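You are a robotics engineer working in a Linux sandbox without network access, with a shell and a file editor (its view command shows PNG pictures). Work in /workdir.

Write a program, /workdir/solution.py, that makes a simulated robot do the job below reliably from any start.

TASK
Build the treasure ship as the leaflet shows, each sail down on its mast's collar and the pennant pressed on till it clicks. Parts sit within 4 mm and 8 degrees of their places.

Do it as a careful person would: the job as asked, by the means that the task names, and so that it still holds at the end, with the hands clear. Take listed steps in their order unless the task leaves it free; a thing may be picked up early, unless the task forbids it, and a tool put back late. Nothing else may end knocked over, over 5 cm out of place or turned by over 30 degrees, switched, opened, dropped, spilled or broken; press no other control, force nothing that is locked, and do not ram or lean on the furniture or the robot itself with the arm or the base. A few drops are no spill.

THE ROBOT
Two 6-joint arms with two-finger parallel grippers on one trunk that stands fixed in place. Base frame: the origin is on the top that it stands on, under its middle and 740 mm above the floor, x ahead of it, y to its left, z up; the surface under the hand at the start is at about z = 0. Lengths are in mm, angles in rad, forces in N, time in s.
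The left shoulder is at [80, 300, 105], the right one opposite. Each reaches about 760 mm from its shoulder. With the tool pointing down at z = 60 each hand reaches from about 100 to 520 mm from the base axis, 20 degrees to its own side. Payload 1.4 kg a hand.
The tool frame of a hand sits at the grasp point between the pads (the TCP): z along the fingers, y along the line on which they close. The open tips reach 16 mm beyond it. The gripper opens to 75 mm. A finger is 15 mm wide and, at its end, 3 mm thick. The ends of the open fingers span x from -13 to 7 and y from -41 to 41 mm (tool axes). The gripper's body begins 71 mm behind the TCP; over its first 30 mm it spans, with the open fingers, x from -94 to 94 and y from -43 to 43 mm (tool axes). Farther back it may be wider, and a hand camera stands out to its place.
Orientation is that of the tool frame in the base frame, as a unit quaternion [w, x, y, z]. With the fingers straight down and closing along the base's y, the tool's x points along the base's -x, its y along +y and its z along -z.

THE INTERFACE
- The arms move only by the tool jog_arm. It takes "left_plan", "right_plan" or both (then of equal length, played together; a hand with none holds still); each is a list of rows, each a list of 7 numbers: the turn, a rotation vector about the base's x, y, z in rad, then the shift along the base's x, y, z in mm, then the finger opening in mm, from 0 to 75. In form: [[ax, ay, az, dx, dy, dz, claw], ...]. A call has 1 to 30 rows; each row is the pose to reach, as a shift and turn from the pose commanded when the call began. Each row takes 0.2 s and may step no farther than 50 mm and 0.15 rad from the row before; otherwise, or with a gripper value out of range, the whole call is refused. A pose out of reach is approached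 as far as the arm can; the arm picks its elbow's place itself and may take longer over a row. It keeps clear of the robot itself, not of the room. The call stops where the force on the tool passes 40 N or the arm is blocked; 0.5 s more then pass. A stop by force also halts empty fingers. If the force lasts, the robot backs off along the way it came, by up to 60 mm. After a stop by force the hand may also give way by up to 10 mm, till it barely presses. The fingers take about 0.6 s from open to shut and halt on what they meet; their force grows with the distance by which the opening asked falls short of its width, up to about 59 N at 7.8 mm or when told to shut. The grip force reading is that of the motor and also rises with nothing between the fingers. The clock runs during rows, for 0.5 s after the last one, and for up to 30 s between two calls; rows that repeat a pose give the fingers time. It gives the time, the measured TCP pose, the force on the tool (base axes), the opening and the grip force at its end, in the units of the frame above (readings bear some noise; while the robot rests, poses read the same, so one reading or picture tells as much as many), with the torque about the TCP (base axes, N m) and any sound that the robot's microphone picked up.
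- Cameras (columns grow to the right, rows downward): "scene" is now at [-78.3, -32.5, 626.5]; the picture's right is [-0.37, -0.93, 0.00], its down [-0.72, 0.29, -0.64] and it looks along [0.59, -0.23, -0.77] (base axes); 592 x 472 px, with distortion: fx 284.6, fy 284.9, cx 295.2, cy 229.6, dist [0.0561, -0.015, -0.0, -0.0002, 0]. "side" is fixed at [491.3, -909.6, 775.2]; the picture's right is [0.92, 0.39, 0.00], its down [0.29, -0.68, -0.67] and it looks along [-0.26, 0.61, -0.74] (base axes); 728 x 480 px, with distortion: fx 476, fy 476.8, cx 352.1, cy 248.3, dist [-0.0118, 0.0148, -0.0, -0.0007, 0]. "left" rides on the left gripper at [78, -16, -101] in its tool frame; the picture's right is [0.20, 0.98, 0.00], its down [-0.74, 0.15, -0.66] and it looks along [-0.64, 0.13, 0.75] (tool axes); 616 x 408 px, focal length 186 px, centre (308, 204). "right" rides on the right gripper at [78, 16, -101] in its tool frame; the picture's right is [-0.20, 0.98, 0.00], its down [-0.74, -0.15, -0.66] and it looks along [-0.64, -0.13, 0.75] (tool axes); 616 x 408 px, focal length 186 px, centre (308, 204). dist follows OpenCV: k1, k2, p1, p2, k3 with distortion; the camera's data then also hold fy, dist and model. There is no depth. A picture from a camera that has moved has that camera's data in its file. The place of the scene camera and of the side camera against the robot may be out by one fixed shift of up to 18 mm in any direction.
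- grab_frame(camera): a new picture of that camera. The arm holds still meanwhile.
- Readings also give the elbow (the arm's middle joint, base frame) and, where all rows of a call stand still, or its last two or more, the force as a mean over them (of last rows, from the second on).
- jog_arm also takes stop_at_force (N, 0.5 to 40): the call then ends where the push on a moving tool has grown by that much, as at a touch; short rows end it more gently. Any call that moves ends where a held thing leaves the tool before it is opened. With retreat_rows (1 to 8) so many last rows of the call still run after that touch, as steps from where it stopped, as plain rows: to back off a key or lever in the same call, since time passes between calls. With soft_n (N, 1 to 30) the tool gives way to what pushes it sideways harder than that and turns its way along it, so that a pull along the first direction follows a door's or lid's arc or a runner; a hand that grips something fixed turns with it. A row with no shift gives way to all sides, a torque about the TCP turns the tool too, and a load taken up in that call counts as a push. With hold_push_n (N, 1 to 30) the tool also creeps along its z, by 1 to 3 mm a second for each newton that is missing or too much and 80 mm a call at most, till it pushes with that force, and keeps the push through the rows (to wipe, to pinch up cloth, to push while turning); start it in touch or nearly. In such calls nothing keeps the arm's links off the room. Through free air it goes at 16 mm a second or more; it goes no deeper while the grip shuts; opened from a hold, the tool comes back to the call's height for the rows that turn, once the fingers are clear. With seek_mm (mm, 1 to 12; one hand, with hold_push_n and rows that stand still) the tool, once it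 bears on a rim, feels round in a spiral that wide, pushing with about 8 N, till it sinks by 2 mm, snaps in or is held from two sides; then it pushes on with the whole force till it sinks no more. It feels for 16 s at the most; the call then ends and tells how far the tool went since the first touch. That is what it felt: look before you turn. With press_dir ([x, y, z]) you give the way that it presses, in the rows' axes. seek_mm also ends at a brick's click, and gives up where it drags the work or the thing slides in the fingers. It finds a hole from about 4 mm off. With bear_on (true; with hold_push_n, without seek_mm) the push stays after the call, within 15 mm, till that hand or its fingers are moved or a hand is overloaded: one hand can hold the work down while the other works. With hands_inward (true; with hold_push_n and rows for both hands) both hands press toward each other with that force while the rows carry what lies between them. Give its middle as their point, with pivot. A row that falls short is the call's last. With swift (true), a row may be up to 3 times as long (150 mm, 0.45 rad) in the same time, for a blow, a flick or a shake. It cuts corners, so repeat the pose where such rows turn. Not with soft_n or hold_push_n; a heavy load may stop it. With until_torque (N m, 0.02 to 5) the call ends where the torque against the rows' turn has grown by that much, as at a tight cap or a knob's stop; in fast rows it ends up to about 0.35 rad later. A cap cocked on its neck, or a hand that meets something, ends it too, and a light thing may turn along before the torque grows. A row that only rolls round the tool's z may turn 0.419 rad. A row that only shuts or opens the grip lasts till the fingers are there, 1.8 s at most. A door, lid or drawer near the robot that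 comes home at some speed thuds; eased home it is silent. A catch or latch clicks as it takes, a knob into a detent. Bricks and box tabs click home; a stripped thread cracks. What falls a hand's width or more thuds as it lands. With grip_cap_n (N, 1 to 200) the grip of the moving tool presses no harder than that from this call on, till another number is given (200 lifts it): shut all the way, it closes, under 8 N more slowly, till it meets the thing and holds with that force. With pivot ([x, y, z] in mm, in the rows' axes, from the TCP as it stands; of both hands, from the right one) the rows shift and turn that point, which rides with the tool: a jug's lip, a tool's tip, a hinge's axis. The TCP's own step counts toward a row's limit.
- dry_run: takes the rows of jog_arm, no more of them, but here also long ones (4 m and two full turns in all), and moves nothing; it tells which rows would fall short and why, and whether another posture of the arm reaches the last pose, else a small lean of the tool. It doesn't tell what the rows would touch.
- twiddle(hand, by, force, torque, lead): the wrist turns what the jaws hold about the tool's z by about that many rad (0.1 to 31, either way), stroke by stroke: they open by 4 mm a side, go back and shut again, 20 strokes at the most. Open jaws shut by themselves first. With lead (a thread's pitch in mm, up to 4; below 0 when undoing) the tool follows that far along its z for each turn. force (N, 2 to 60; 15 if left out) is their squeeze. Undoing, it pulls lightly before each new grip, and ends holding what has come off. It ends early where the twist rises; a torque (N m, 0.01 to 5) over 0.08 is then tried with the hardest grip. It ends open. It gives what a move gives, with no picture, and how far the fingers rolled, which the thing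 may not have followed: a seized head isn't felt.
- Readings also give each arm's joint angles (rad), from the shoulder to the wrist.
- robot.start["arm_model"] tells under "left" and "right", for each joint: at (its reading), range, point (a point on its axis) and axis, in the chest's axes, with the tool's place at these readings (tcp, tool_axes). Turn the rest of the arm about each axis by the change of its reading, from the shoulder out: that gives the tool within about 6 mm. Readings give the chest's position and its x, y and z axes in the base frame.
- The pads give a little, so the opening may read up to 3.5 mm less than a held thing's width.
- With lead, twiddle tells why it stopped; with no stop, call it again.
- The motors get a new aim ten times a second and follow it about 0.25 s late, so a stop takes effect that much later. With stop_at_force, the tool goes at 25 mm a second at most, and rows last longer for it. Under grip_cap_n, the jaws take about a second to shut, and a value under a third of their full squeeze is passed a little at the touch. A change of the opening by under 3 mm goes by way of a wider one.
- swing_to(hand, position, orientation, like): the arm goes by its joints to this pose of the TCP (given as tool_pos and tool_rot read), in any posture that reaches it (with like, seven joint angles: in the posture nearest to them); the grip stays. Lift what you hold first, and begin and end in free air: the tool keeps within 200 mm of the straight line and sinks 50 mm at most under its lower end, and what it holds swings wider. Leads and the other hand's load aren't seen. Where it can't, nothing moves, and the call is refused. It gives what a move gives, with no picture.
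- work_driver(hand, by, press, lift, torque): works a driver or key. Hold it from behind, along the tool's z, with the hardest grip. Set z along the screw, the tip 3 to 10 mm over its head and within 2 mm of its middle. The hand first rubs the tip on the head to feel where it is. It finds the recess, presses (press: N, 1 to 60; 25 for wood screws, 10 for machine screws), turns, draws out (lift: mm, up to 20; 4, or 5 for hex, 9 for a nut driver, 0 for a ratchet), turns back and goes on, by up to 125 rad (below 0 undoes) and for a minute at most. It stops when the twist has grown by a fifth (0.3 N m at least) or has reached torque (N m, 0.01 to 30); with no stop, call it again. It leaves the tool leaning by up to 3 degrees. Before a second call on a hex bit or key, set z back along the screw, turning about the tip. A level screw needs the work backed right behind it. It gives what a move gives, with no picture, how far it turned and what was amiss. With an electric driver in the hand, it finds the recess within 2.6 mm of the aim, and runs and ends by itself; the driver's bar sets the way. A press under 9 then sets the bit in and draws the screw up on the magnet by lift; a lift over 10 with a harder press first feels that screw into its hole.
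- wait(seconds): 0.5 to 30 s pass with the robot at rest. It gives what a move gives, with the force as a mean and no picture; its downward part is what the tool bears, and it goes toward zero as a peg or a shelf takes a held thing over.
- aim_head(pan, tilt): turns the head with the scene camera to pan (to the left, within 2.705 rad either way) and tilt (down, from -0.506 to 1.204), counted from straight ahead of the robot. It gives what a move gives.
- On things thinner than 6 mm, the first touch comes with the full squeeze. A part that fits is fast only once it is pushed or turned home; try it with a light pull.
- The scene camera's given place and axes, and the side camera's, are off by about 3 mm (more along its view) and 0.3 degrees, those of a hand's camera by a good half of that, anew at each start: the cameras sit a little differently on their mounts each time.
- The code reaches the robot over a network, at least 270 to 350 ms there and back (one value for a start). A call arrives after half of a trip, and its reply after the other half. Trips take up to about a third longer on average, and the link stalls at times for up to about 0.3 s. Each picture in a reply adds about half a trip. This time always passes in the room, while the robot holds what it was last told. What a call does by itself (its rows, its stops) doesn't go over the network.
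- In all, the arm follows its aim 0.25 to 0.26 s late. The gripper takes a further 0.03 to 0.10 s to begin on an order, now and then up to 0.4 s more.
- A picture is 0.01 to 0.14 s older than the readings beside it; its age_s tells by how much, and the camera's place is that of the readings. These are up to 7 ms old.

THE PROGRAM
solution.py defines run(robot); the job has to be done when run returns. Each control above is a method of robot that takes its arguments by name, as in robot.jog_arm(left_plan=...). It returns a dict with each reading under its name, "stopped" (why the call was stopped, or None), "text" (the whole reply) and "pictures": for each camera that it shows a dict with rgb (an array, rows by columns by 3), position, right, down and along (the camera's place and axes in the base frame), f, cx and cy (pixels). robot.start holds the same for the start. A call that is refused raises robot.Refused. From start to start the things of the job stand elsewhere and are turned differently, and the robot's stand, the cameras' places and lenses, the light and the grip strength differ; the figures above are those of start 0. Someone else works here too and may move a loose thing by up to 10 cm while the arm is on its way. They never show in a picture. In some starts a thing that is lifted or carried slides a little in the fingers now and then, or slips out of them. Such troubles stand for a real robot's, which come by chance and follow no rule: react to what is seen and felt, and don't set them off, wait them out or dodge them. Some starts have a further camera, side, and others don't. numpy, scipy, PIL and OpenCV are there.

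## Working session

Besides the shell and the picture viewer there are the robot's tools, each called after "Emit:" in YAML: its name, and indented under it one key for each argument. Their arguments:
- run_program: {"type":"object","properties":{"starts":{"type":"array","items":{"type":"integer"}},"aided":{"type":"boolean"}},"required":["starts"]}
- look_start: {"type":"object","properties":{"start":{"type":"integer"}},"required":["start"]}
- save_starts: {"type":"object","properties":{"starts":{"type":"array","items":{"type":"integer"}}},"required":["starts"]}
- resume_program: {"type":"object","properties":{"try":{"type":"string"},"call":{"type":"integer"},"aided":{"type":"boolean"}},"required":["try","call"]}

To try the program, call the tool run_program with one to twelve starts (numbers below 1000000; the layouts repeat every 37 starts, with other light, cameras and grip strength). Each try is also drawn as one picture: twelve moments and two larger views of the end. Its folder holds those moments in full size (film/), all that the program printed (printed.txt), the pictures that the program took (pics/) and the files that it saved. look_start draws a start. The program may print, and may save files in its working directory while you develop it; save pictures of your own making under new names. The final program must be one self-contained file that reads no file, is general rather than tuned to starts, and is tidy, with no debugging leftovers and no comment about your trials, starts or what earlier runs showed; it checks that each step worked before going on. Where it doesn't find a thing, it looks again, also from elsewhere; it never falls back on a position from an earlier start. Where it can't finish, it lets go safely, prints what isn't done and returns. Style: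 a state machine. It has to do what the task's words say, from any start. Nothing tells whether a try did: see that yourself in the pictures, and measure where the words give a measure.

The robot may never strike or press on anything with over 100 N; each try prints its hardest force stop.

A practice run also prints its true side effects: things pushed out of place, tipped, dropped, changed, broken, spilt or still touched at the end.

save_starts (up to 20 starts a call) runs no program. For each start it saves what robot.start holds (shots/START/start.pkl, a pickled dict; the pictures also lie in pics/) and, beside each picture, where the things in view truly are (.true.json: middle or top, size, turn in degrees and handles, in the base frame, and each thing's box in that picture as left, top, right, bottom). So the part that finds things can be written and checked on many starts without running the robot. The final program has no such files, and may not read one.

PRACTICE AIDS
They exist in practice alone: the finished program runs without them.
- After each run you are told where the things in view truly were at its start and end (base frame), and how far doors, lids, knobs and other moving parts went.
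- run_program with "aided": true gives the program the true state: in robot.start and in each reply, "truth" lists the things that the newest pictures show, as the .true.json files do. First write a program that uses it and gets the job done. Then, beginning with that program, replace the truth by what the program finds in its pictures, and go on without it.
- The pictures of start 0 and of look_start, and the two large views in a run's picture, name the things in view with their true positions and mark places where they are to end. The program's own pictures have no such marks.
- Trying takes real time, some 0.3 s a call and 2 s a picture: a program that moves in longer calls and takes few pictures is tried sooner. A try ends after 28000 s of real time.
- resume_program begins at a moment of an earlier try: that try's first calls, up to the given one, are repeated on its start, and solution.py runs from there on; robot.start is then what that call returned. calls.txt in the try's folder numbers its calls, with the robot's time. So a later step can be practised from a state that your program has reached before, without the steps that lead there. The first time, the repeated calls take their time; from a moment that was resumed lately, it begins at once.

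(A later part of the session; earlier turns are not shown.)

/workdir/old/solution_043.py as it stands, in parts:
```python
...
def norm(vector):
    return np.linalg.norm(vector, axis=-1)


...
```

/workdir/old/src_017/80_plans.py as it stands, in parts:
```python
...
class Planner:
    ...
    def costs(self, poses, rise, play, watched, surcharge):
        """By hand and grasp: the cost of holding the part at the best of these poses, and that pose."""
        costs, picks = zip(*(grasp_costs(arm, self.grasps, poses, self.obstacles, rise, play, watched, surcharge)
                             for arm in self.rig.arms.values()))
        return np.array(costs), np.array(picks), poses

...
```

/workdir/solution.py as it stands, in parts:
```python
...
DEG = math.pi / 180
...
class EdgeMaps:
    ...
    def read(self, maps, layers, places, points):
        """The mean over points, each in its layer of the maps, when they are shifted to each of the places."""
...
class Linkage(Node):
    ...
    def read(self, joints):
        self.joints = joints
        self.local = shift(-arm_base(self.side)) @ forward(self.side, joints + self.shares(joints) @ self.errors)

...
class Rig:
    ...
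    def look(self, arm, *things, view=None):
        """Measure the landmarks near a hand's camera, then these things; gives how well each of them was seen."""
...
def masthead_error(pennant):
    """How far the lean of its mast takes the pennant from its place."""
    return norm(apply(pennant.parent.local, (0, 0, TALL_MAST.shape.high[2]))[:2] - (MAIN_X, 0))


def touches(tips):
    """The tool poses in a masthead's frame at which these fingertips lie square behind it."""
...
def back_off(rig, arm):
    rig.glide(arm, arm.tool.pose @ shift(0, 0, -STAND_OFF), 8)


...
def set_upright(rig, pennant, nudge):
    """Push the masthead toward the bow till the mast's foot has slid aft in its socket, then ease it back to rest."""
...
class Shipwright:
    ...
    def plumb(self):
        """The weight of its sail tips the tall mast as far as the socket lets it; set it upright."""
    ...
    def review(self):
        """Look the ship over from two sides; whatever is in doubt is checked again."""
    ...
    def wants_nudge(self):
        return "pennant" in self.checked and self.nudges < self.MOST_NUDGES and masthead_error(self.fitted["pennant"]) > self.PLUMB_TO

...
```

```bash
cd /workdir && cmp solution.py old/solution_043.py && echo same && wc -l solution.py && python -c "import solution" && grep -n "def plumb" -A70 solution.py | head -150
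```

```text
same
2808 solution.py
2685:    def plumb(self):
2686-        """The weight of its sail tips the tall mast as far as the socket lets it; set it upright."""
2687-        pennant = self.fitted["pennant"]
2688-        self.nudges += 1
2689-        nudge = min(nudges(self.rig, pennant, self.shunned), key=lambda nudge: nudge.cost, default=None)
2690-        if nudge is None:
2691-            raise Setback("no hand gets at the masthead")
2692-        self.shunned.append(masthead(pennant, nudge.angle) @ nudge.touch)
2693-        set_upright(self.rig, pennant, nudge)
2694-        return self.review
2695-
2696-    def review(self):
2697-        """Look the ship over from two sides; whatever is in doubt is checked again."""
2698-        self.reviews += 1
2699-        things, seen, used = list(self.fitted.values()), set(), []
2700-        points = np.vstack([apply(thing.pose, thing.shape.skin[::30]) for thing in things + [self.hull]])
2701-        for _ in range(2):
2702-            arm = point_camera(self.rig, points, np.ones(len(points)), 280, used=used)
2703-            seen.update(thing for thing, quality in zip(things, self.rig.look(arm, self.hull, *things)[1:]) if quality >= SEEN)
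2704-            used.append(arm.camera.pose[:3, 3])
2705-        doubtful = {step.name for step in STEPS if step.name in self.checked
2706-                    and not (self.fitted[step.name] in seen and self.is_seated(step) and self.is_true(self.fitted[step.name], 1.4))}
2707-        self.checked -= doubtful
2708-        return self.choose if doubtful or self.wants_nudge() else self.finish
2709-
2710-    def recover(self):
2711-        """Get the hands clear and empty, and look for whatever went missing."""
2712-        rig, lost = self.rig, self.setback.thing
2713-        holder = next((arm for arm in rig.arms.values() if arm.held), None)
2714-        if holder:
2715-            self.draw_out(holder)
2716-        for thing, quality in list(rig.landmarks.items()):
2717-            if thing is lost or quality < GONE:
2718-                find_fixture_again(rig, thing)
2719-        if holder and lost in rig.landmarks and self.move.last and self.setbacks[self.step] < 3:
2720-            return self.fit
2721-        if holder:
2722-            self.put_aside(holder)
2723-        if lost and lost not in rig.landmarks:
2724-            rig.belief.loosen(lost, 0.5 * lost.play)
2725-            if isinstance(self.setback, Lost) or not self.is_seen(lost, elsewhere=True):
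2726-                self.seek(lost)
2727-        return self.choose
2728-
2729-    def finish(self):
2730-        rig = self.rig
2731-        rig.landmarks.clear()
2732-        for arm, action in itertools.product(rig.arms.values(), (self.draw_out, self.put_aside, functools.partial(set_down_here, rig))):
2733-            with contextlib.suppress(Setback, rig.robot.Refused):
2734-                if arm.held:
2735-                    action(arm)
2736-        for arm in rig.arms.values():
2737-            with contextlib.suppress(Setback, rig.robot.Refused):
2738-                rig.park(arm)
2739-        undone = [step.name for step in STEPS if step.name not in self.checked]
2740-        if not undone and masthead_error(self.fitted["pennant"]) > 4:
2741-            undone.append("setting the tall mast upright")
2742-        print("Not done: " + ", ".join(undone) if undone else "The ship is built.")
2743-
2744-    # What the states share.
2745-
2746-    def bearer(self, step):
2747-        return self.fitted.get(step.bearer) if step.bearer else self.hull
2748-
2749-    def is_open(self, step):
2750-        return self.bearer(step) and self.setbacks[step] <= self.MOST_SETBACKS and self.moves[step] <= self.MOST_MOVES
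2751-
2752-    def is_seated(self, step):
2753-        local = self.fitted[step.name].local
2754-        return norm(local[:3, 3] - step.seat) < 4 and lean(local) < 7 * DEG
2755-
```

Emit:
run_program:
  starts: [421,427,428,429,431,416,440,419,414,434]

```text
start 421: the program ran to its end; ended at 1446 s after 579 calls; force stops 0; side effects: none; picture: runs/043_start421/film.png
truly, at the start (base frame, mm): ship hull middle [323.0, 6.0, 29.0], turned -84.0 degrees; short mast middle [410.0, -215.0, 81.0], turned -90.0 degrees; small sail middle [214.0, 45.0, 37.0], turned 0.0 degrees; tall mast middle [410.0, -285.0, 108.0], turned -90.0 degrees; large sail middle [331.0, -248.0, 58.0], turned -90.0 degrees; short mast middle [410.0, -355.0, 81.0], turned -90.0 degrees; small sail middle [200.0, -74.0, 37.0], turned 114.0 degrees; ship cabin middle [450.0, 8.0, 14.0], turned 36.0 degrees; cabin roof middle [127.0, 124.0, 13.0], turned 151.0 degrees; treasure chest middle [245.0, 362.0, 23.0], turned -43.0 degrees; barrel middle [536.0, 500.0, 15.0], turned 175.0 degrees; barrel middle [438.0, 344.0, 23.0], turned 43.0 degrees; rudder middle [404.0, 368.0, 36.0], turned -89.0 degrees; masthead pennant middle [403.0, -493.0, 13.0], turned -169.0 degrees; ship rigging tray middle [325.0, -285.0, 13.0], turned -90.0 degrees; ship cargo tray middle [335.0, 308.0, 12.0], turned -89.0 degrees
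truly, at the end (base frame, mm): ship hull middle [323.0, 6.0, 29.0], turned -84.0 degrees; short mast middle [334.0, -86.0, 89.0], turned -9.0 degrees; small sail middle [311.0, 131.0, 118.0], turned -81.0 degrees; tall mast middle [328.0, -12.0, 116.0], turned -39.0 degrees; large sail middle [328.0, 16.0, 149.0], turned -85.0 degrees; short mast middle [313.0, 113.0, 89.0], turned -39.0 degrees; small sail middle [332.0, -68.0, 118.0], turned -79.0 degrees; ship cabin middle [316.0, 75.0, 54.0], turned 96.0 degrees; cabin roof middle [316.0, 75.0, 74.0], turned -84.0 degrees; treasure chest middle [322.0, 20.0, 45.0], turned -84.0 degrees; barrel middle [309.0, -50.0, 45.0], turned 136.0 degrees; barrel middle [349.0, -45.0, 45.0], turned 5.0 degrees; rudder middle [308.0, 147.0, 34.0], turned -84.0 degrees; masthead pennant middle [329.0, 3.0, 219.0], turned -84.0 degrees; ship rigging tray middle [325.0, -285.0, 13.0], turned -90.0 degrees; ship cargo tray middle [335.0, 308.0, 12.0], turned -89.0 degrees
Not done: setting the tall mast upright

start 427: the program ran to its end; ended at 1664 s after 708 calls; force stops 0; side effects: none; picture: runs/043_start427/film.png
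truly, at the start (base frame, mm): ship hull middle [285.0, -19.0, 29.0], turned 18.0 degrees; short mast middle [420.0, -209.0, 81.0], turned -94.0 degrees; small sail middle [365.0, -361.0, 45.0], turned -91.0 degrees; tall mast middle [416.0, -279.0, 108.0], turned -94.0 degrees; large sail middle [339.0, -236.0, 58.0], turned -94.0 degrees; short mast middle [411.0, -348.0, 81.0], turned -94.0 degrees; small sail middle [83.0, -115.0, 37.0], turned -143.0 degrees; ship cabin middle [251.0, 291.0, 22.0], turned 45.0 degrees; cabin roof middle [260.0, 142.0, 13.0], turned -78.0 degrees; treasure chest middle [394.0, 122.0, 15.0], turned 6.0 degrees; barrel middle [230.0, 384.0, 23.0], turned -54.0 degrees; barrel middle [195.0, 121.0, 15.0], turned 129.0 degrees; rudder middle [395.0, 383.0, 36.0], turned -90.0 degrees; masthead pennant middle [279.0, -275.0, 21.0], turned 8.0 degrees; ship rigging tray middle [331.0, -273.0, 13.0], turned -94.0 degrees; ship cargo tray middle [325.0, 325.0, 12.0], turned -90.0 degrees
truly, at the end (base frame, mm): ship hull middle [285.0, -19.0, 29.0], turned 18.0 degrees; short mast middle [183.0, -51.0, 89.0], turned -27.0 degrees; small sail middle [166.0, -55.0, 118.0], turned 19.0 degrees; tall mast middle [302.0, -14.0, 116.0], turned -55.0 degrees; large sail middle [275.0, -22.0, 149.0], turned 19.0 degrees; short mast middle [373.0, 11.0, 89.0], turned 6.0 degrees; small sail middle [356.0, 9.0, 119.0], turned 14.0 degrees; ship cabin middle [220.0, -40.0, 54.0], turned -162.0 degrees; cabin roof middle [220.0, -41.0, 74.0], turned -162.0 degrees; treasure chest middle [272.0, -23.0, 45.0], turned -162.0 degrees; barrel middle [343.0, -21.0, 45.0], turned 129.0 degrees; barrel middle [331.0, 17.0, 45.0], turned 117.0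 degrees; rudder middle [151.0, -63.0, 34.0], turned 18.0 degrees; masthead pennant middle [287.0, -19.0, 219.0], turned 13.0 degrees; ship cargo tray middle [325.0, 325.0, 12.0], turned -90.0 degrees; ship rigging tray middle [331.0, -273.0, 13.0], turned -94.0 degrees
Not done: setting the tall mast upright

start 428: the program ran to its end; ended at 1583 s after 647 calls; force stops 0; side effects: none; picture: runs/043_start428/film.png
truly, at the start (base frame, mm): ship hull middle [354.0, 19.0, 29.0], turned -85.0 degrees; short mast middle [398.0, -211.0, 81.0], turned -89.0 degrees; small sail middle [539.0, -275.0, 37.0], turned -63.0 degrees; tall mast middle [399.0, -281.0, 108.0], turned -89.0 degrees; large sail middle [320.0, -245.0, 58.0], turned -89.0 degrees; short mast middle [400.0, -351.0, 81.0], turned -89.0 degrees; small sail middle [562.0, -397.0, 37.0], turned -105.0 degrees; ship cabin middle [307.0, 424.0, 22.0], turned 85.0 degrees; cabin roof middle [157.0, 136.0, 13.0], turned -81.0 degrees; treasure chest middle [241.0, -58.0, 15.0], turned 101.0 degrees; barrel middle [221.0, -7.0, 15.0], turned 88.0 degrees; barrel middle [235.0, 434.0, 23.0], turned 34.0 degrees; rudder middle [378.0, 410.0, 36.0], turned -90.0 degrees; masthead pennant middle [197.0, -262.0, 21.0], turned 68.0 degrees; ship rigging tray middle [314.0, -282.0, 13.0], turned -89.0 degrees; ship cargo tray middle [308.0, 353.0, 12.0], turned -90.0 degrees
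truly, at the end (base frame, mm): ship hull middle [354.0, 18.0, 29.0], turned -85.0 degrees; short mast middle [346.0, 126.0, 89.0], turned -70.0 degrees; small sail middle [345.0, 144.0, 118.0], turned -84.0 degrees; tall mast middle [358.0, 0.0, 116.0], turned -40.0 degrees; large sail middle [359.0, 27.0, 150.0], turned -86.0 degrees; short mast middle [363.0, -74.0, 89.0], turned -40.0 degrees; small sail middle [364.0, -56.0, 118.0], turned -88.0 degrees; ship cabin middle [348.0, 87.0, 54.0], turned 95.0 degrees; cabin roof middle [348.0, 87.0, 74.0], turned -85.0 degrees; treasure chest middle [353.0, 32.0, 45.0], turned 95.0 degrees; barrel middle [379.0, -34.0, 45.0], turned 124.0 degrees; barrel middle [339.0, -37.0, 45.0], turned 38.0 degrees; rudder middle [342.0, 159.0, 34.0], turned -85.0 degrees; masthead pennant middle [360.0, 14.0, 219.0], turned -86.0 degrees; ship cargo tray middle [308.0, 353.0, 12.0], turned -90.0 degrees; ship rigging tray middle [314.0, -281.0, 13.0], turned -89.0 degrees
Not done: setting the tall mast upright

start 429: the program ran to its end; ended at 1548 s after 635 calls; force stops 0; side effects: none; picture: runs/043_start429/film.png
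truly, at the start (base frame, mm): ship hull middle [254.0, -64.0, 29.0], turned 173.0 degrees; short mast middle [384.0, -315.0, 81.0], turned -89.0 degrees; small sail middle [267.0, -542.0, 37.0], turned 78.0 degrees; tall mast middle [385.0, -385.0, 108.0], turned -89.0 degrees; large sail middle [306.0, -349.0, 58.0], turned -89.0 degrees; short mast middle [386.0, -455.0, 81.0], turned -89.0 degrees; small sail middle [203.0, -235.0, 37.0], turned 76.0 degrees; ship cabin middle [467.0, -82.0, 14.0], turned -88.0 degrees; cabin roof middle [317.0, 55.0, 13.0], turned -63.0 degrees; treasure chest middle [89.0, 61.0, 15.0], turned -77.0 degrees; barrel middle [386.0, 68.0, 15.0], turned 55.0 degrees; barrel middle [272.0, 195.0, 23.0], turned -37.0 degrees; rudder middle [414.0, 291.0, 36.0], turned -91.0 degrees; masthead pennant middle [564.0, -503.0, 13.0], turned 160.0 degrees; ship cargo tray middle [342.0, 236.0, 12.0], turned -91.0 degrees; ship rigging tray middle [300.0, -386.0, 13.0], turned -89.0 degrees
truly, at the end (base frame, mm): ship hull middle [255.0, -64.0, 29.0], turned 173.0 degrees; short mast middle [361.0, -78.0, 89.0], turned -29.0 degrees; small sail middle [179.0, -56.0, 119.0], turned 173.0 degrees; tall mast middle [237.0, -62.0, 116.0], turned -22.0 degrees; large sail middle [265.0, -66.0, 149.0], turned 176.0 degrees; short mast middle [162.0, -52.0, 89.0], turned -41.0 degrees; small sail middle [378.0, -82.0, 119.0], turned 174.0 degrees; ship cabin middle [323.0, -72.0, 54.0], turned -8.0 degrees; cabin roof middle [323.0, -72.0, 74.0], turned -8.0 degrees; treasure chest middle [269.0, -65.0, 45.0], turned 173.0 degrees; barrel middle [204.0, -37.0, 45.0], turned 17.0 degrees; barrel middle [199.0, -77.0, 45.0], turned 151.0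 degrees; rudder middle [395.0, -81.0, 34.0], turned 173.0 degrees; masthead pennant middle [253.0, -66.0, 219.0], turned 170.0 degrees; ship cargo tray middle [342.0, 236.0, 12.0], turned -91.0 degrees; ship rigging tray middle [300.0, -386.0, 13.0], turned -89.0 degrees
Not done: setting the tall mast upright

start 431: the program ran to its end; ended at 1704 s after 761 calls; force stops 0; side effects: none; picture: runs/043_start431/film.png
truly, at the start (base frame, mm): ship hull middle [293.0, -153.0, 29.0], turned 145.0 degrees; short mast middle [410.0, -415.0, 81.0], turned -90.0 degrees; small sail middle [360.0, -315.0, 37.0], turned 131.0 degrees; tall mast middle [410.0, -485.0, 108.0], turned -90.0 degrees; large sail middle [331.0, -448.0, 58.0], turned -90.0 degrees; short mast middle [410.0, -555.0, 81.0], turned -90.0 degrees; small sail middle [278.0, -524.0, 45.0], turned -70.0 degrees; ship cabin middle [46.0, 129.0, 14.0], turned -167.0 degrees; cabin roof middle [434.0, 114.0, 21.0], turned -106.0 degrees; treasure chest middle [129.0, 13.0, 15.0], turned 165.0 degrees; barrel middle [258.0, 210.0, 23.0], turned -71.0 degrees; barrel middle [440.0, 303.0, 15.0], turned -52.0 degrees; rudder middle [400.0, 180.0, 36.0], turned -87.0 degrees; masthead pennant middle [529.0, -550.0, 13.0], turned 137.0 degrees; ship cargo tray middle [333.0, 118.0, 12.0], turned -87.0 degrees; ship rigging tray middle [325.0, -485.0, 13.0], turned -90.0 degrees
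truly, at the end (base frame, mm): ship hull middle [293.0, -152.0, 29.0], turned 145.0 degrees; short mast middle [381.0, -215.0, 89.0], turned -51.0 degrees; small sail middle [230.0, -111.0, 119.0], turned 143.0 degrees; tall mast middle [280.0, -142.0, 116.0], turned -19.0 degrees; large sail middle [302.0, -158.0, 149.0], turned 145.0 degrees; short mast middle [217.0, -99.0, 89.0], turned -10.0 degrees; small sail middle [395.0, -226.0, 118.0], turned 148.0 degrees; ship cabin middle [349.0, -192.0, 54.0], turned 144.0 degrees; cabin roof middle [349.0, -192.0, 74.0], turned 144.0 degrees; treasure chest middle [305.0, -161.0, 45.0], turned 145.0 degrees; barrel middle [261.0, -105.0, 45.0], turned -105.0 degrees; barrel middle [238.0, -138.0, 45.0], turned -117.0 degrees; rudder middle [409.0, -234.0, 34.0], turned 145.0 degrees; masthead pennant middle [293.0, -151.0, 219.0], turned 140.0 degrees; ship rigging tray middle [325.0, -485.0, 13.0], turned -90.0 degrees; ship cargo tray middle [333.0, 118.0, 12.0], turned -87.0 degrees
Not done: setting the tall mast upright

start 416: the program ran to its end; ended at 1777 s after 656 calls; force stops 0; side effects: none; picture: runs/043_start416/film.png
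truly, at the start (base frame, mm): ship hull middle [357.0, 112.0, 29.0], turned -89.0 degrees; short mast middle [410.0, -115.0, 81.0], turned -90.0 degrees; small sail middle [476.0, -39.0, 9.0], turned -131.0 degrees; tall mast middle [410.0, -185.0, 108.0], turned -90.0 degrees; large sail middle [331.0, -148.0, 58.0], turned -90.0 degrees; short mast middle [410.0, -255.0, 81.0], turned -90.0 degrees; small sail middle [270.0, -275.0, 45.0], turned -36.0 degrees; ship cabin middle [255.0, 188.0, 14.0], turned 109.0 degrees; cabin roof middle [276.0, 432.0, 21.0], turned -141.0 degrees; treasure chest middle [145.0, 178.0, 15.0], turned -105.0 degrees; barrel middle [138.0, 547.0, 15.0], turned -26.0 degrees; barrel middle [450.0, 533.0, 23.0], turned -76.0 degrees; rudder middle [414.0, 492.0, 36.0], turned -93.0 degrees; masthead pennant middle [231.0, 71.0, 13.0], turned -58.0 degrees; ship rigging tray middle [325.0, -185.0, 13.0], turned -90.0 degrees; ship cargo tray middle [342.0, 438.0, 12.0], turned -93.0 degrees
truly, at the end (base frame, mm): ship hull middle [357.0, 112.0, 29.0], turned -89.0 degrees; short mast middle [356.0, 219.0, 89.0], turned -44.0 degrees; small sail middle [361.0, 37.0, 119.0], turned -89.0 degrees; tall mast middle [357.0, 95.0, 116.0], turned -44.0 degrees; large sail middle [356.0, 123.0, 149.0], turned -85.0 degrees; short mast middle [360.0, 19.0, 89.0], turned -14.0 degrees; small sail middle [357.0, 237.0, 119.0], turned -87.0 degrees; ship cabin middle [356.0, 181.0, 54.0], turned 91.0 degrees; cabin roof middle [356.0, 181.0, 74.0], turned -89.0 degrees; treasure chest middle [357.0, 126.0, 45.0], turned -89.0 degrees; barrel middle [378.0, 59.0, 45.0], turned -115.0 degrees; barrel middle [338.0, 57.0, 45.0], turned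 -120.0 degrees; rudder middle [354.0, 253.0, 34.0], turned -89.0 degrees; masthead pennant middle [357.0, 111.0, 219.0], turned -86.0 degrees; ship rigging tray middle [325.0, -185.0, 13.0], turned -90.0 degrees; ship cargo tray middle [342.0, 438.0, 12.0], turned -93.0 degrees
fetch: the roof isn't seen where it should be
Not done: setting the tall mast upright

start 440: the program ran to its end; ended at 1290 s after 541 calls; force stops 0; side effects: none; picture: runs/043_start440/film.png
truly, at the start (base frame, mm): ship hull middle [220.0, 75.0, 29.0], turned -33.0 degrees; short mast middle [410.0, -115.0, 81.0], turned -90.0 degrees; small sail middle [77.0, -145.0, 37.0], turned 79.0 degrees; tall mast middle [410.0, -185.0, 108.0], turned -90.0 degrees; large sail middle [331.0, -148.0, 58.0], turned -90.0 degrees; short mast middle [410.0, -255.0, 81.0], turned -90.0 degrees; small sail middle [282.0, -140.0, 45.0], turned 85.0 degrees; ship cabin middle [260.0, 515.0, 22.0], turned -11.0 degrees; cabin roof middle [272.0, 255.0, 13.0], turned -108.0 degrees; treasure chest middle [324.0, 428.0, 23.0], turned -79.0 degrees; barrel middle [167.0, 375.0, 15.0], turned 36.0 degrees; barrel middle [467.0, 246.0, 15.0], turned -27.0 degrees; rudder middle [403.0, 492.0, 36.0], turned -88.0 degrees; masthead pennant middle [506.0, -200.0, 13.0], turned 76.0 degrees; ship rigging tray middle [325.0, -185.0, 13.0], turned -90.0 degrees; ship cargo tray middle [335.0, 432.0, 12.0], turned -88.0 degrees
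truly, at the end (base frame, mm): ship hull middle [220.0, 75.0, 29.0], turned -33.0 degrees; short mast middle [299.0, 26.0, 89.0], turned -74.0 degrees; small sail middle [286.0, 38.0, 119.0], turned -35.0 degrees; tall mast middle [236.0, 66.0, 116.0], turned -30.0 degrees; large sail middle [213.0, 82.0, 149.0], turned -32.0 degrees; short mast middle [130.0, 134.0, 89.0], turned -78.0 degrees; small sail middle [116.0, 145.0, 119.0], turned -32.0 degrees; ship cabin middle [162.0, 112.0, 54.0], turned 147.0 degrees; cabin roof middle [162.0, 112.0, 74.0], turned 147.0 degrees; treasure chest middle [208.0, 83.0, 45.0], turned 147.0 degrees; barrel middle [255.0, 29.0, 45.0], turned -177.0 degrees; barrel middle [277.0, 63.0, 45.0], turned 121.0 degrees; rudder middle [101.0, 151.0, 34.0], turned -33.0 degrees; masthead pennant middle [224.0, 74.0, 219.0], turned -31.0 degrees; ship cargo tray middle [335.0, 432.0, 12.0], turned -88.0 degrees; ship rigging tray middle [325.0, -185.0, 13.0], turned -90.0 degrees
The ship is built.

start 419: the program ran to its end; ended at 1510 s after 613 calls; force stops 0; side effects: none; picture: runs/043_start419/film.png
truly, at the start (base frame, mm): ship hull middle [238.0, 49.0, 29.0], turned -23.0 degrees; short mast middle [404.0, -168.0, 81.0], turned -97.0 degrees; small sail middle [273.0, -184.0, 45.0], turned 93.0 degrees; tall mast middle [395.0, -237.0, 108.0], turned -97.0 degrees; large sail middle [322.0, -191.0, 58.0], turned -97.0 degrees; short mast middle [387.0, -306.0, 81.0], turned -97.0 degrees; small sail middle [547.0, -332.0, 37.0], turned -112.0 degrees; ship cabin middle [250.0, 452.0, 22.0], turned -1.0 degrees; cabin roof middle [396.0, 359.0, 21.0], turned -131.0 degrees; treasure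 chest middle [427.0, 159.0, 15.0], turned 52.0 degrees; barrel middle [514.0, 497.0, 15.0], turned -113.0 degrees; barrel middle [383.0, 215.0, 15.0], turned -70.0 degrees; rudder middle [395.0, 433.0, 36.0], turned -90.0 degrees; masthead pennant middle [280.0, -270.0, 21.0], turned 54.0 degrees; ship cargo tray middle [325.0, 375.0, 12.0], turned -90.0 degrees; ship rigging tray middle [311.0, -227.0, 13.0], turned -97.0 degrees
truly, at the end (base frame, mm): ship hull middle [238.0, 49.0, 29.0], turned -23.0 degrees; short mast middle [324.0, 13.0, 89.0], turned -46.0 degrees; small sail middle [124.0, 100.0, 119.0], turned -21.0 degrees; tall mast middle [257.0, 44.0, 116.0], turned -38.0 degrees; large sail middle [234.0, 59.0, 149.0], turned -28.0 degrees; short mast middle [140.0, 92.0, 89.0], turned -9.0 degrees; small sail middle [308.0, 20.0, 119.0], turned -21.0 degrees; ship cabin middle [175.0, 76.0, 54.0], turned 156.0 degrees; cabin roof middle [175.0, 76.0, 74.0], turned 156.0 degrees; treasure chest middle [226.0, 55.0, 45.0], turned 156.0 degrees; barrel middle [280.0, 9.0, 45.0], turned 89.0 degrees; barrel middle [296.0, 46.0, 45.0], turned -94.0 degrees; rudder middle [108.0, 105.0, 34.0], turned -23.0 degrees; masthead pennant middle [245.0, 52.0, 219.0], turned -25.0 degrees; ship rigging tray middle [311.0, -227.0, 13.0], turned -97.0 degrees; ship cargo tray middle [325.0, 375.0, 12.0], turned -90.0 degrees
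Not done: setting the tall mast upright

start 414: the program ran to its end; ended at 1938 s after 711 calls; force stops 0; side effects: none; picture: runs/043_start414/film.png
truly, at the start (base frame, mm): ship hull middle [338.0, 31.0, 29.0], turned -89.0 degrees; short mast middle [424.0, -215.0, 81.0], turned -91.0 degrees; small sail middle [162.0, -272.0, 37.0], turned -76.0 degrees; tall mast middle [423.0, -285.0, 108.0], turned -91.0 degrees; large sail middle [345.0, -247.0, 58.0], turned -91.0 degrees; short mast middle [422.0, -355.0, 81.0], turned -91.0 degrees; small sail middle [111.0, -123.0, 37.0], turned -128.0 degrees; ship cabin middle [152.0, 259.0, 14.0], turned 125.0 degrees; cabin roof middle [182.0, 106.0, 13.0], turned -97.0 degrees; treasure chest middle [244.0, 164.0, 15.0], turned 95.0 degrees; barrel middle [143.0, 369.0, 15.0], turned 157.0 degrees; barrel middle [265.0, -87.0, 15.0], turned -116.0 degrees; rudder middle [405.0, 393.0, 36.0], turned -96.0 degrees; masthead pennant middle [236.0, -237.0, 21.0], turned -10.0 degrees; ship rigging tray middle [338.0, -284.0, 13.0], turned -91.0 degrees; ship cargo tray middle [329.0, 343.0, 12.0], turned -96.0 degrees
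truly, at the end (base frame, mm): ship hull middle [338.0, 31.0, 29.0], turned -89.0 degrees; short mast middle [340.0, -62.0, 89.0], turned -37.0 degrees; small sail middle [343.0, -45.0, 119.0], turned -91.0 degrees; tall mast middle [341.0, 12.0, 116.0], turned -45.0 degrees; large sail middle [343.0, 40.0, 150.0], turned -90.0 degrees; short mast middle [338.0, 138.0, 89.0], turned -45.0 degrees; small sail middle [340.0, 156.0, 118.0], turned -89.0 degrees; ship cabin middle [338.0, 100.0, 54.0], turned 91.0 degrees; cabin roof middle [338.0, 100.0, 74.0], turned -89.0 degrees; treasure chest middle [338.0, 45.0, 45.0], turned 90.0 degrees; barrel middle [319.0, -24.0, 45.0], turned -67.0 degrees; barrel middle [359.0, -23.0, 45.0], turned -130.0 degrees; rudder middle [337.0, 172.0, 34.0], turned -89.0 degrees; masthead pennant middle [344.0, 26.0, 219.0], turned -90.0 degrees; ship cargo tray middle [329.0, 343.0, 12.0], turned -96.0 degrees; ship rigging tray middle [338.0, -284.0, 13.0], turned -91.0 degrees
fetch: the chest isn't seen where it should be
Not done: setting the tall mast upright

start 434: the program ran to its end; ended at 1670 s after 679 calls; force stops 0; side effects: none; picture: runs/043_start434/film.png
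truly, at the start (base frame, mm): ship hull middle [310.0, -67.0, 29.0], turned -6.0 degrees; short mast middle [393.0, -213.0, 81.0], turned -92.0 degrees; small sail middle [348.0, 58.0, 37.0], turned 56.0 degrees; tall mast middle [390.0, -283.0, 108.0], turned -92.0 degrees; large sail middle [313.0, -243.0, 58.0], turned -92.0 degrees; short mast middle [388.0, -353.0, 81.0], turned -92.0 degrees; small sail middle [282.0, -171.0, 45.0], turned -172.0 degrees; ship cabin middle [239.0, 113.0, 14.0], turned 26.0 degrees; cabin roof middle [386.0, 162.0, 13.0], turned 77.0 degrees; treasure chest middle [172.0, 215.0, 15.0], turned -70.0 degrees; barrel middle [159.0, 138.0, 15.0], turned -28.0 degrees; barrel middle [181.0, 42.0, 15.0], turned 1.0 degrees; rudder middle [413.0, 411.0, 36.0], turned -87.0 degrees; masthead pennant middle [453.0, -447.0, 13.0], turned 95.0 degrees; ship cargo tray middle [346.0, 350.0, 12.0], turned -87.0 degrees; ship rigging tray middle [305.0, -280.0, 13.0], turned -92.0 degrees
truly, at the end (base frame, mm): ship hull middle [310.0, -67.0, 29.0], turned -6.0 degrees; short mast middle [203.0, -55.0, 89.0], turned -81.0 degrees; small sail middle [186.0, -51.0, 119.0], turned -6.0 degrees; tall mast middle [327.0, -68.0, 116.0], turned -51.0 degrees; large sail middle [299.0, -62.0, 149.0], turned -9.0 degrees; short mast middle [402.0, -76.0, 89.0], turned 9.0 degrees; small sail middle [384.0, -73.0, 118.0], turned -4.0 degrees; ship cabin middle [242.0, -60.0, 54.0], turned -6.0 degrees; cabin roof middle [242.0, -60.0, 74.0], turned -6.0 degrees; treasure chest middle [296.0, -66.0, 45.0], turned 175.0 degrees; barrel middle [362.0, -92.0, 45.0], turned -20.0 degrees; barrel middle [366.0, -53.0, 45.0], turned 160.0 degrees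; rudder middle [169.0, -52.0, 34.0], turned -6.0 degrees; masthead pennant middle [311.0, -66.0, 219.0], turned -6.0 degrees; ship cargo tray middle [346.0, 350.0, 12.0], turned -87.0 degrees; ship rigging tray middle [305.0, -280.0, 13.0], turned -92.0 degrees
fetch: the roof has moved
fetch: the roof isn't seen where it should be
choose: no way to bring the roof to its place
Not done: setting the tall mast upright
```

```bash
cd /workdir && python - <<'E'
import numpy as np
D={421:((323,6,-84),(329,3),(328,-12),(328,16)),427:((285,-19,18),(287,-19),(302,-14),(275,-22)),428:((354,18,-85),(360,14),(358,0),(359,27)),
429:((255,-64,173),(253,-66),(237,-62),(265,-66)),431:((293,-152,145),(293,-151),(280,-142),(302,-158)),416:((357,112,-89),(357,111),(357,95),(356,123)),
440:((220,75,-33),(224,74),(236,66),(213,82)),419:((238,49,-23),(245,52),(257,44),(234,59)),414:((338,31,-89),(344,26),(341,12),(343,40)),434:((310,-67,-6),(311,-66),(327,-68),(299,-62))}
for k,(h,p,m,s) in D.items():
    a=np.radians(h[2]);R=np.array([[np.cos(a),np.sin(a)],[-np.sin(a),np.cos(a)]])
    f=lambda q:R@(np.array(q)-h[:2])
    print(k,'pennant',f(p).round(1),'err %.1f'%np.linalg.norm(f(p)-[6.8,0]),'mast',f(m).round(1),'sail',f(s).round(1))
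E
diff old/solution_042.py old/solution_043.py; cat runs/043_start434/printed.txt | tail
```

```text
421 pennant [3.6 5.7] err 6.5 mast [18.4  3.1] sail [-9.4  6. ]
427 pennant [ 1.9 -0.6] err 4.9 mast [17.7 -0.5] sail [-10.4   0.2]
428 pennant [4.5 5.6] err 6.1 mast [18.3  2.4] sail [-8.5  5.8]
429 pennant [1.7 2.2] err 5.5 mast [18.1  0.2] sail [-10.2   0.8]
431 pennant [ 0.6 -0.8] err 6.3 mast [16.4 -0.7] sail [-10.8  -0.2]
416 pennant [ 1. -0.] err 5.8 mast [17.  -0.3] sail [-11.   -0.8]
440 pennant [3.9 1.3] err 3.2 mast [18.3  1.2] sail [-9.7  2.1]
419 pennant [5.3 5.5] err 5.7 mast [19.4  2.8] sail [-7.6  7.6]
414 pennant [5.1 5.9] err 6.2 mast [19.   2.7] sail [-8.9  5.2]
434 pennant [0.9 1.1] err 6.0 mast [17.   0.8] sail [-11.5   3.8]
2237a2238,2292
> # A push on the tall mast, from under the pennant's flag: the arm, the angle of its way from the bow, and the tool's pose as it touches.
> Nudge = namedtuple("Nudge", "cost arm angle touch")
> NUDGE_ANGLES, NUDGE_RUN_UP = np.array([-15, 0, -30, 15, -45]) * DEG, 7.0
> FLAG_BALLS = np.insert(PENNANT.shape.points[PENNANT.shape.points[:, 0] < -8.5][::3], 3, 0, axis=1)
> 
> 
> def masthead(pennant, angle):
>     """An upright frame at the foot of the pennant, with its x along the way of a push."""
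>     return shift(pennant.pose[:3, 3]) @ turn(2, heading(pennant.parent.pose) + angle)
> 
> 
> def masthead_error(pennant):
>     """How far the lean of its mast takes the pennant from its place."""
>     return norm(apply(pennant.parent.local, (0, 0, TALL_MAST.shape.high[2]))[:2] - (MAIN_X, 0))
> 
> 
> def touches(tips):
>     """The tool poses in a masthead's frame at which these fingertips lie square behind it."""
>     azimuth, pitch, roll, height = np.mgrid[0:360:6, 40:91:10, -90:91:30, -10:5:2].reshape(4, -1)
>     tools = shift(np.outer(height, Z)) @ tool_pose(np.zeros(3), azimuth * DEG, pitch * DEG) @ turn(2, roll * DEG) @ shift(0, 0, -9)
>     x, y, z, radius = np.moveaxis(carried(tools, tips), -1, 0)
>     squares = (np.where(z > 0, 8, 5) + radius) ** 2 - (y - np.array([-5, 0, 5])[:, None, None]) ** 2
>     ways = np.where(squares > 0, -x - np.sqrt(np.abs(squares)), 99).min(-1)
>     square, off_the_brim = (np.ptp(ways, axis=0) < 1.2) & (np.abs(ways[1]) < 20), np.abs(height + 3) > 2
>     return (shift(np.outer(ways[1], X)) @ tools)[square & off_the_brim]
> 
> 
> def nudges(rig, pennant, shunned):
>     """For each arm and each way, the best manner in which shut fingers can push the masthead."""
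>     mast = pennant.parent
>     riders = [thing for thing in rig.things if thing.parent is mast]
>     for arm in rig.arms.values():
>         hand = hand_balls(arm.side, 0)
>         tips = hand[hand[:, 2] > -12]
>         poses = touches(tips)
>         stages = np.array([shift(-NUDGE_RUN_UP, 0, 0) @ poses @ shift(0, 0, -back) for back in (0, 12, 25, STAND_OFF)]
>                           + [shift(20, 0, 0) @ poses])
>         for angle in NUDGE_ANGLES:
>             frame = masthead(pennant, angle)
>             usable = np.flatnonzero(arm.solve(frame @ poses)[1] > 0.12)
>             if not len(usable):
>                 continue
>             balls = carried(frame @ poses[usable], tips)
>             gaps = np.minimum(shape_gaps(balls, rig.bodies(mast, pennant)), ball_gaps(balls, carried(pennant.pose, FLAG_BALLS))).min(1)
>             best = np.argsort(-gaps)[:40]
>             usable, gaps = usable[best], gaps[best]
>             joints, room = arm.solve(frame @ stages[:, usable])
>             costs = (15 / np.maximum(gaps, 1) + 0.2 / np.maximum(room.min(0), 0.1) + 5 * (angle - NUDGE_ANGLES[0]) ** 2
>                      + clearance_costs(Space(arm, hand, rig.obstacles()), joints[:-1]) + reluctance(frame @ poses[usable], shunned)
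>                      + clearance_costs(Space(arm, hand, rig.obstacles(mast, *riders)), joints[-1:]))
>             costs[(gaps < 1.5) | (room.min(0) < 0.12) | (np.abs(joints - joints[0]).max((0, 2)) > 0.7)] = np.inf
>             if np.isfinite(costs.min()):
>                 yield Nudge(costs.min(), arm, angle, poses[usable[costs.argmin()]])
> 
> 
2479a2535,2560
> def set_upright(rig, pennant, nudge):
>     """Push the masthead toward the bow till the mast's foot has slid aft in its socket, then ease it back to rest."""
>     arm, mast, poised = nudge.arm, pennant.parent, shift(-NUDGE_RUN_UP, 0, 0) @ nudge.touch
>     riders = [thing for thing in rig.things if thing.parent is mast]
>     rig.set_fingers(arm, 0)
>     rig.reach(arm, masthead(pennant, nudge.angle) @ poised @ shift(0, 0, -STAND_OFF))
>     if not any(quality >= SEEN for quality in rig.look(arm, mast, *riders)):
>         raise Setback("the masthead isn't seen from here")
>     for back in (STAND_OFF - 8, STAND_OFF / 2):
>         rig.settle(arm, masthead(pennant, nudge.angle) @ poised @ shift(0, 0, -back), mast, *riders)
>     for _ in range(3):
>         rig.glide(arm, masthead(pennant, nudge.angle) @ poised, 5, SETTLE[2:])
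>         rig.look(arm, mast, *riders)
>         if norm((masthead(pennant, nudge.angle) @ poised - arm.tool.pose)[:3, 3]) < 2:
>             break
>     frame, farthest = masthead(pennant, nudge.angle), 2 * np.clip(masthead_error(pennant), 4.5, 6.5) + 4
>     ways = np.r_[np.arange(-NUDGE_RUN_UP, farthest, 1.5), np.arange(farthest, -NUDGE_RUN_UP, -1.0)]
>     rig.play(arm, [arm.aim_for(frame @ shift(way, 0, 0) @ nudge.touch) for way in ways])
>     rig.belief.loosen(mast, mast.play)
>     for thing in riders:
>         rig.belief.loosen(thing, 0.2 * thing.play)
>     rig.belief.loosen(mast.parent, 0.1 * mast.parent.play)
>     back_off(rig, arm)
>     rig.look(arm, mast, *riders)
> 
> 
2486,2487c2567,2568
<     MOST_SETBACKS, MOST_MOVES, MOST_REVIEWS = 10, 18, 3
<     TRUE_TO = 3.5 * DEG
---
>     MOST_SETBACKS, MOST_MOVES, MOST_REVIEWS, MOST_NUDGES = 10, 18, 2, 3
>     TRUE_TO, PLUMB_TO = 3.5 * DEG, 2.8
2494c2575
<         self.setbacks, self.moves, self.reviews = Counter(), Counter(), 0
---
>         self.setbacks, self.moves, self.reviews, self.nudges = Counter(), Counter(), 0, 0
2533a2615,2616
>         if step is None and self.wants_nudge():
>             return self.plumb
2535c2618
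<             return self.review
---
>             return self.review if self.reviews < self.MOST_REVIEWS + self.nudges else self.finish
2601a2685,2695
>     def plumb(self):
>         """The weight of its sail tips the tall mast as far as the socket lets it; set it upright."""
>         pennant = self.fitted["pennant"]
>         self.nudges += 1
>         nudge = min(nudges(self.rig, pennant, self.shunned), key=lambda nudge: nudge.cost, default=None)
>         if nudge is None:
>             raise Setback("no hand gets at the masthead")
>         self.shunned.append(masthead(pennant, nudge.angle) @ nudge.touch)
>         set_upright(self.rig, pennant, nudge)
>         return self.review
> 
2614c2708
<         return self.choose if doubtful and self.reviews < self.MOST_REVIEWS else self.finish
---
>         return self.choose if doubtful or self.wants_nudge() else self.finish
2645a2740,2741
>         if not undone and masthead_error(self.fitted["pennant"]) > 4:
>             undone.append("setting the tall mast upright")
2661a2758,2760
> 
>     def wants_nudge(self):
>         return "pennant" in self.checked and self.nudges < self.MOST_NUDGES and masthead_error(self.fitted["pennant"]) > self.PLUMB_TO
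fetch: the roof has moved
fetch: the roof isn't seen where it should be
choose: no way to bring the roof to its place
Not done: setting the tall mast upright
```

View /workdir/runs/043_start431/film.png

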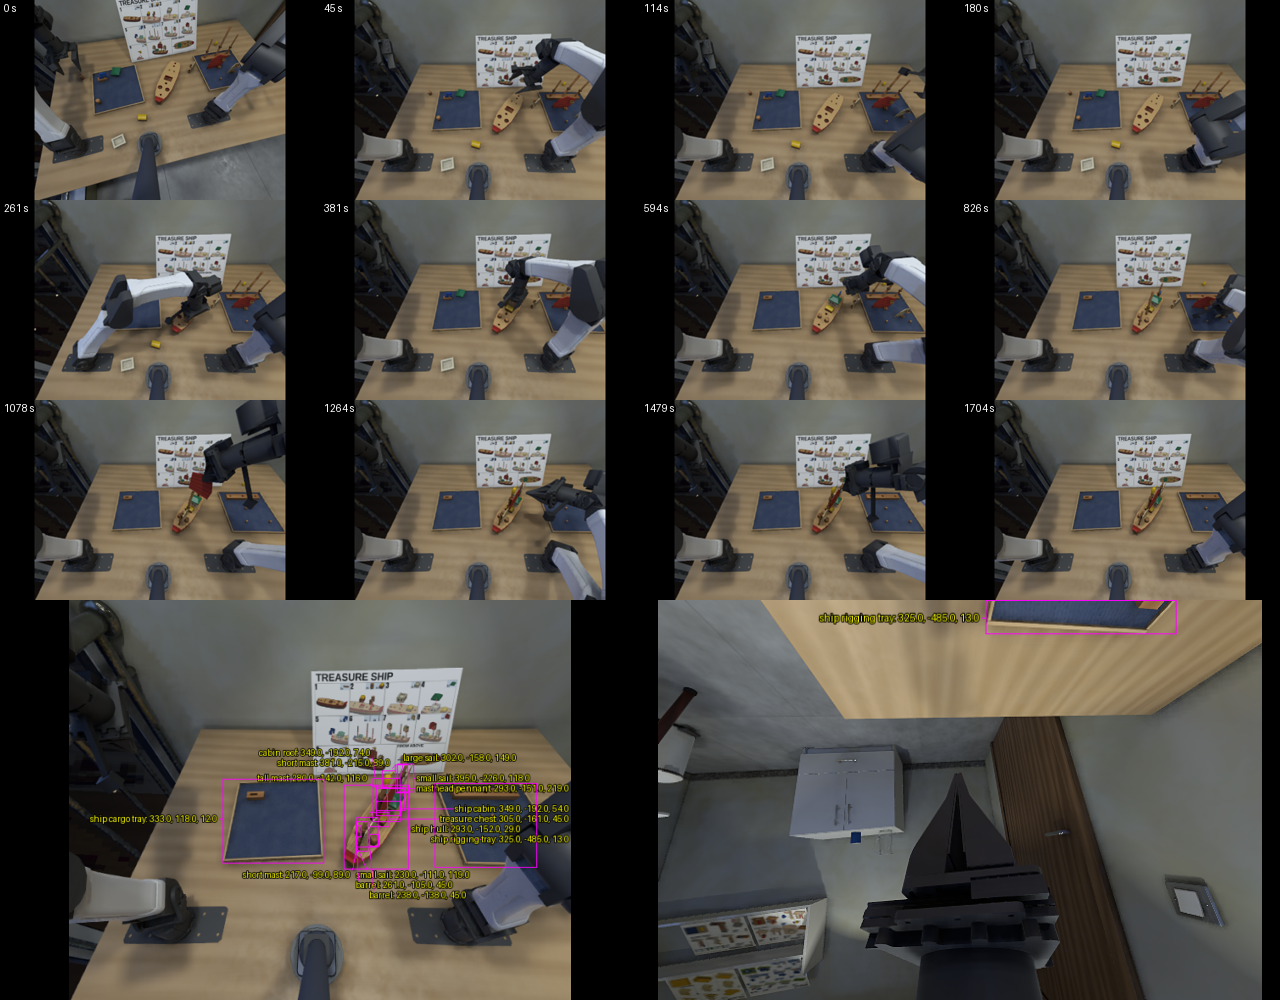

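```bash
cd /workdir && timeout 40 python - <<'E'
s=open('old/solution_043.py').read()
def cut(a,b):
    global s
    assert s.count(a)==1,a
    i=s.index(a); j=s.index(b,i+len(a)); s=s[:i]+s[j:]
def cut_through(a,b):
    global s
    assert s.count(a)==1,a
    i=s.index(a); j=s.index(b,i)+len(b); s=s[:i]+s[j:]
def rep(a,b):
    global s
    assert s.count(a)==1,a
    s=s.replace(a,b)
cut("# A push on the tall mast, from under","def masthead_error(")
cut_through("def touches(tips):","poses[usable[costs.argmin()]])\n\n\n")
cut_through("def set_upright(","    back_off(rig, arm)\n    rig.look(arm, mast, *riders)\n\n\n")
cut("    def plumb(self):","    def review(self):")
cut_through("\n    def wants_nudge(self):","> self.PLUMB_TO\n")
rep("MOST_REVIEWS, MOST_NUDGES = 10, 18, 2, 3","MOST_REVIEWS = 10, 18, 2")
rep("TRUE_TO, PLUMB_TO = 3.5 * DEG, 2.8","TRUE_TO = 3.5 * DEG")
rep("self.reviews, self.nudges = Counter(), Counter(), 0, 0","self.reviews = Counter(), Counter(), 0")
rep("        if step is None and self.wants_nudge():\n            return self.plumb\n","")
rep("self.MOST_REVIEWS + self.nudges","self.MOST_REVIEWS")
rep("doubtful or self.wants_nudge()","doubtful")
open('solution.py','w').write(s)
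E
cp solution.py old/solution_044.py; timeout 30 python -c "import solution; print('imports', solution.run)"; grep -n -i "nudge\|plumb" solution.py; diff old/solution_042.py solution.py
```

```text
imports <function run at 0x7f05b3900cc0>
74:def nudged(pose, step):
895:        edges = Edges(view, shape, nudged(pose, taken[:6]), screens)
912:        taken[:6] = difference(nudged(nudged(pose, taken[:6]), steps[best, :6]), pose)
915:    return Sighting(nudged(pose, taken[:6]), np.linalg.inv(matrix[best] + prior)[:6, :6], support[best], telltale, edges.count)
1071:        self.local = nudged(self.local, step)
1136:        node.local = nudged(np.eye(4), kept * difference(node.local, np.eye(4)))
1158:        wanted = inverse(other.pose) @ nudged(node.pose, matrix @ gain @ step)
1452:        thing.local, thing.parent = nudged(np.eye(4), error * (1, 0, 1, 0, 1, 0)) @ inverse(grasp), arm.tool
1476:            poses += [nudged(poses[-1], step * (i + 1) / count) for i in range(count)]
1501:        aims = [solve_joints(arm.side, nudged(start, step * i / count)) for i in range(1, count)]
2340:        return nudged(pose, np.r_[0, 0, 0, np.cross(Z, aside) / (first - entry)])
2237a2238,2242
> def masthead_error(pennant):
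>     """How far the lean of its mast takes the pennant from its place."""
>     return norm(apply(pennant.parent.local, (0, 0, TALL_MAST.shape.high[2]))[:2] - (MAIN_X, 0))
> 
> 
2486c2491
<     MOST_SETBACKS, MOST_MOVES, MOST_REVIEWS = 10, 18, 3
---
>     MOST_SETBACKS, MOST_MOVES, MOST_REVIEWS = 10, 18, 2
2535c2540
<             return self.review
---
>             return self.review if self.reviews < self.MOST_REVIEWS else self.finish
2614c2619
<         return self.choose if doubtful and self.reviews < self.MOST_REVIEWS else self.finish
---
>         return self.choose if doubtful else self.finish
2645a2651,2652
>         if not undone and masthead_error(self.fitted["pennant"]) > 4:
>             undone.append("setting the tall mast upright")
```

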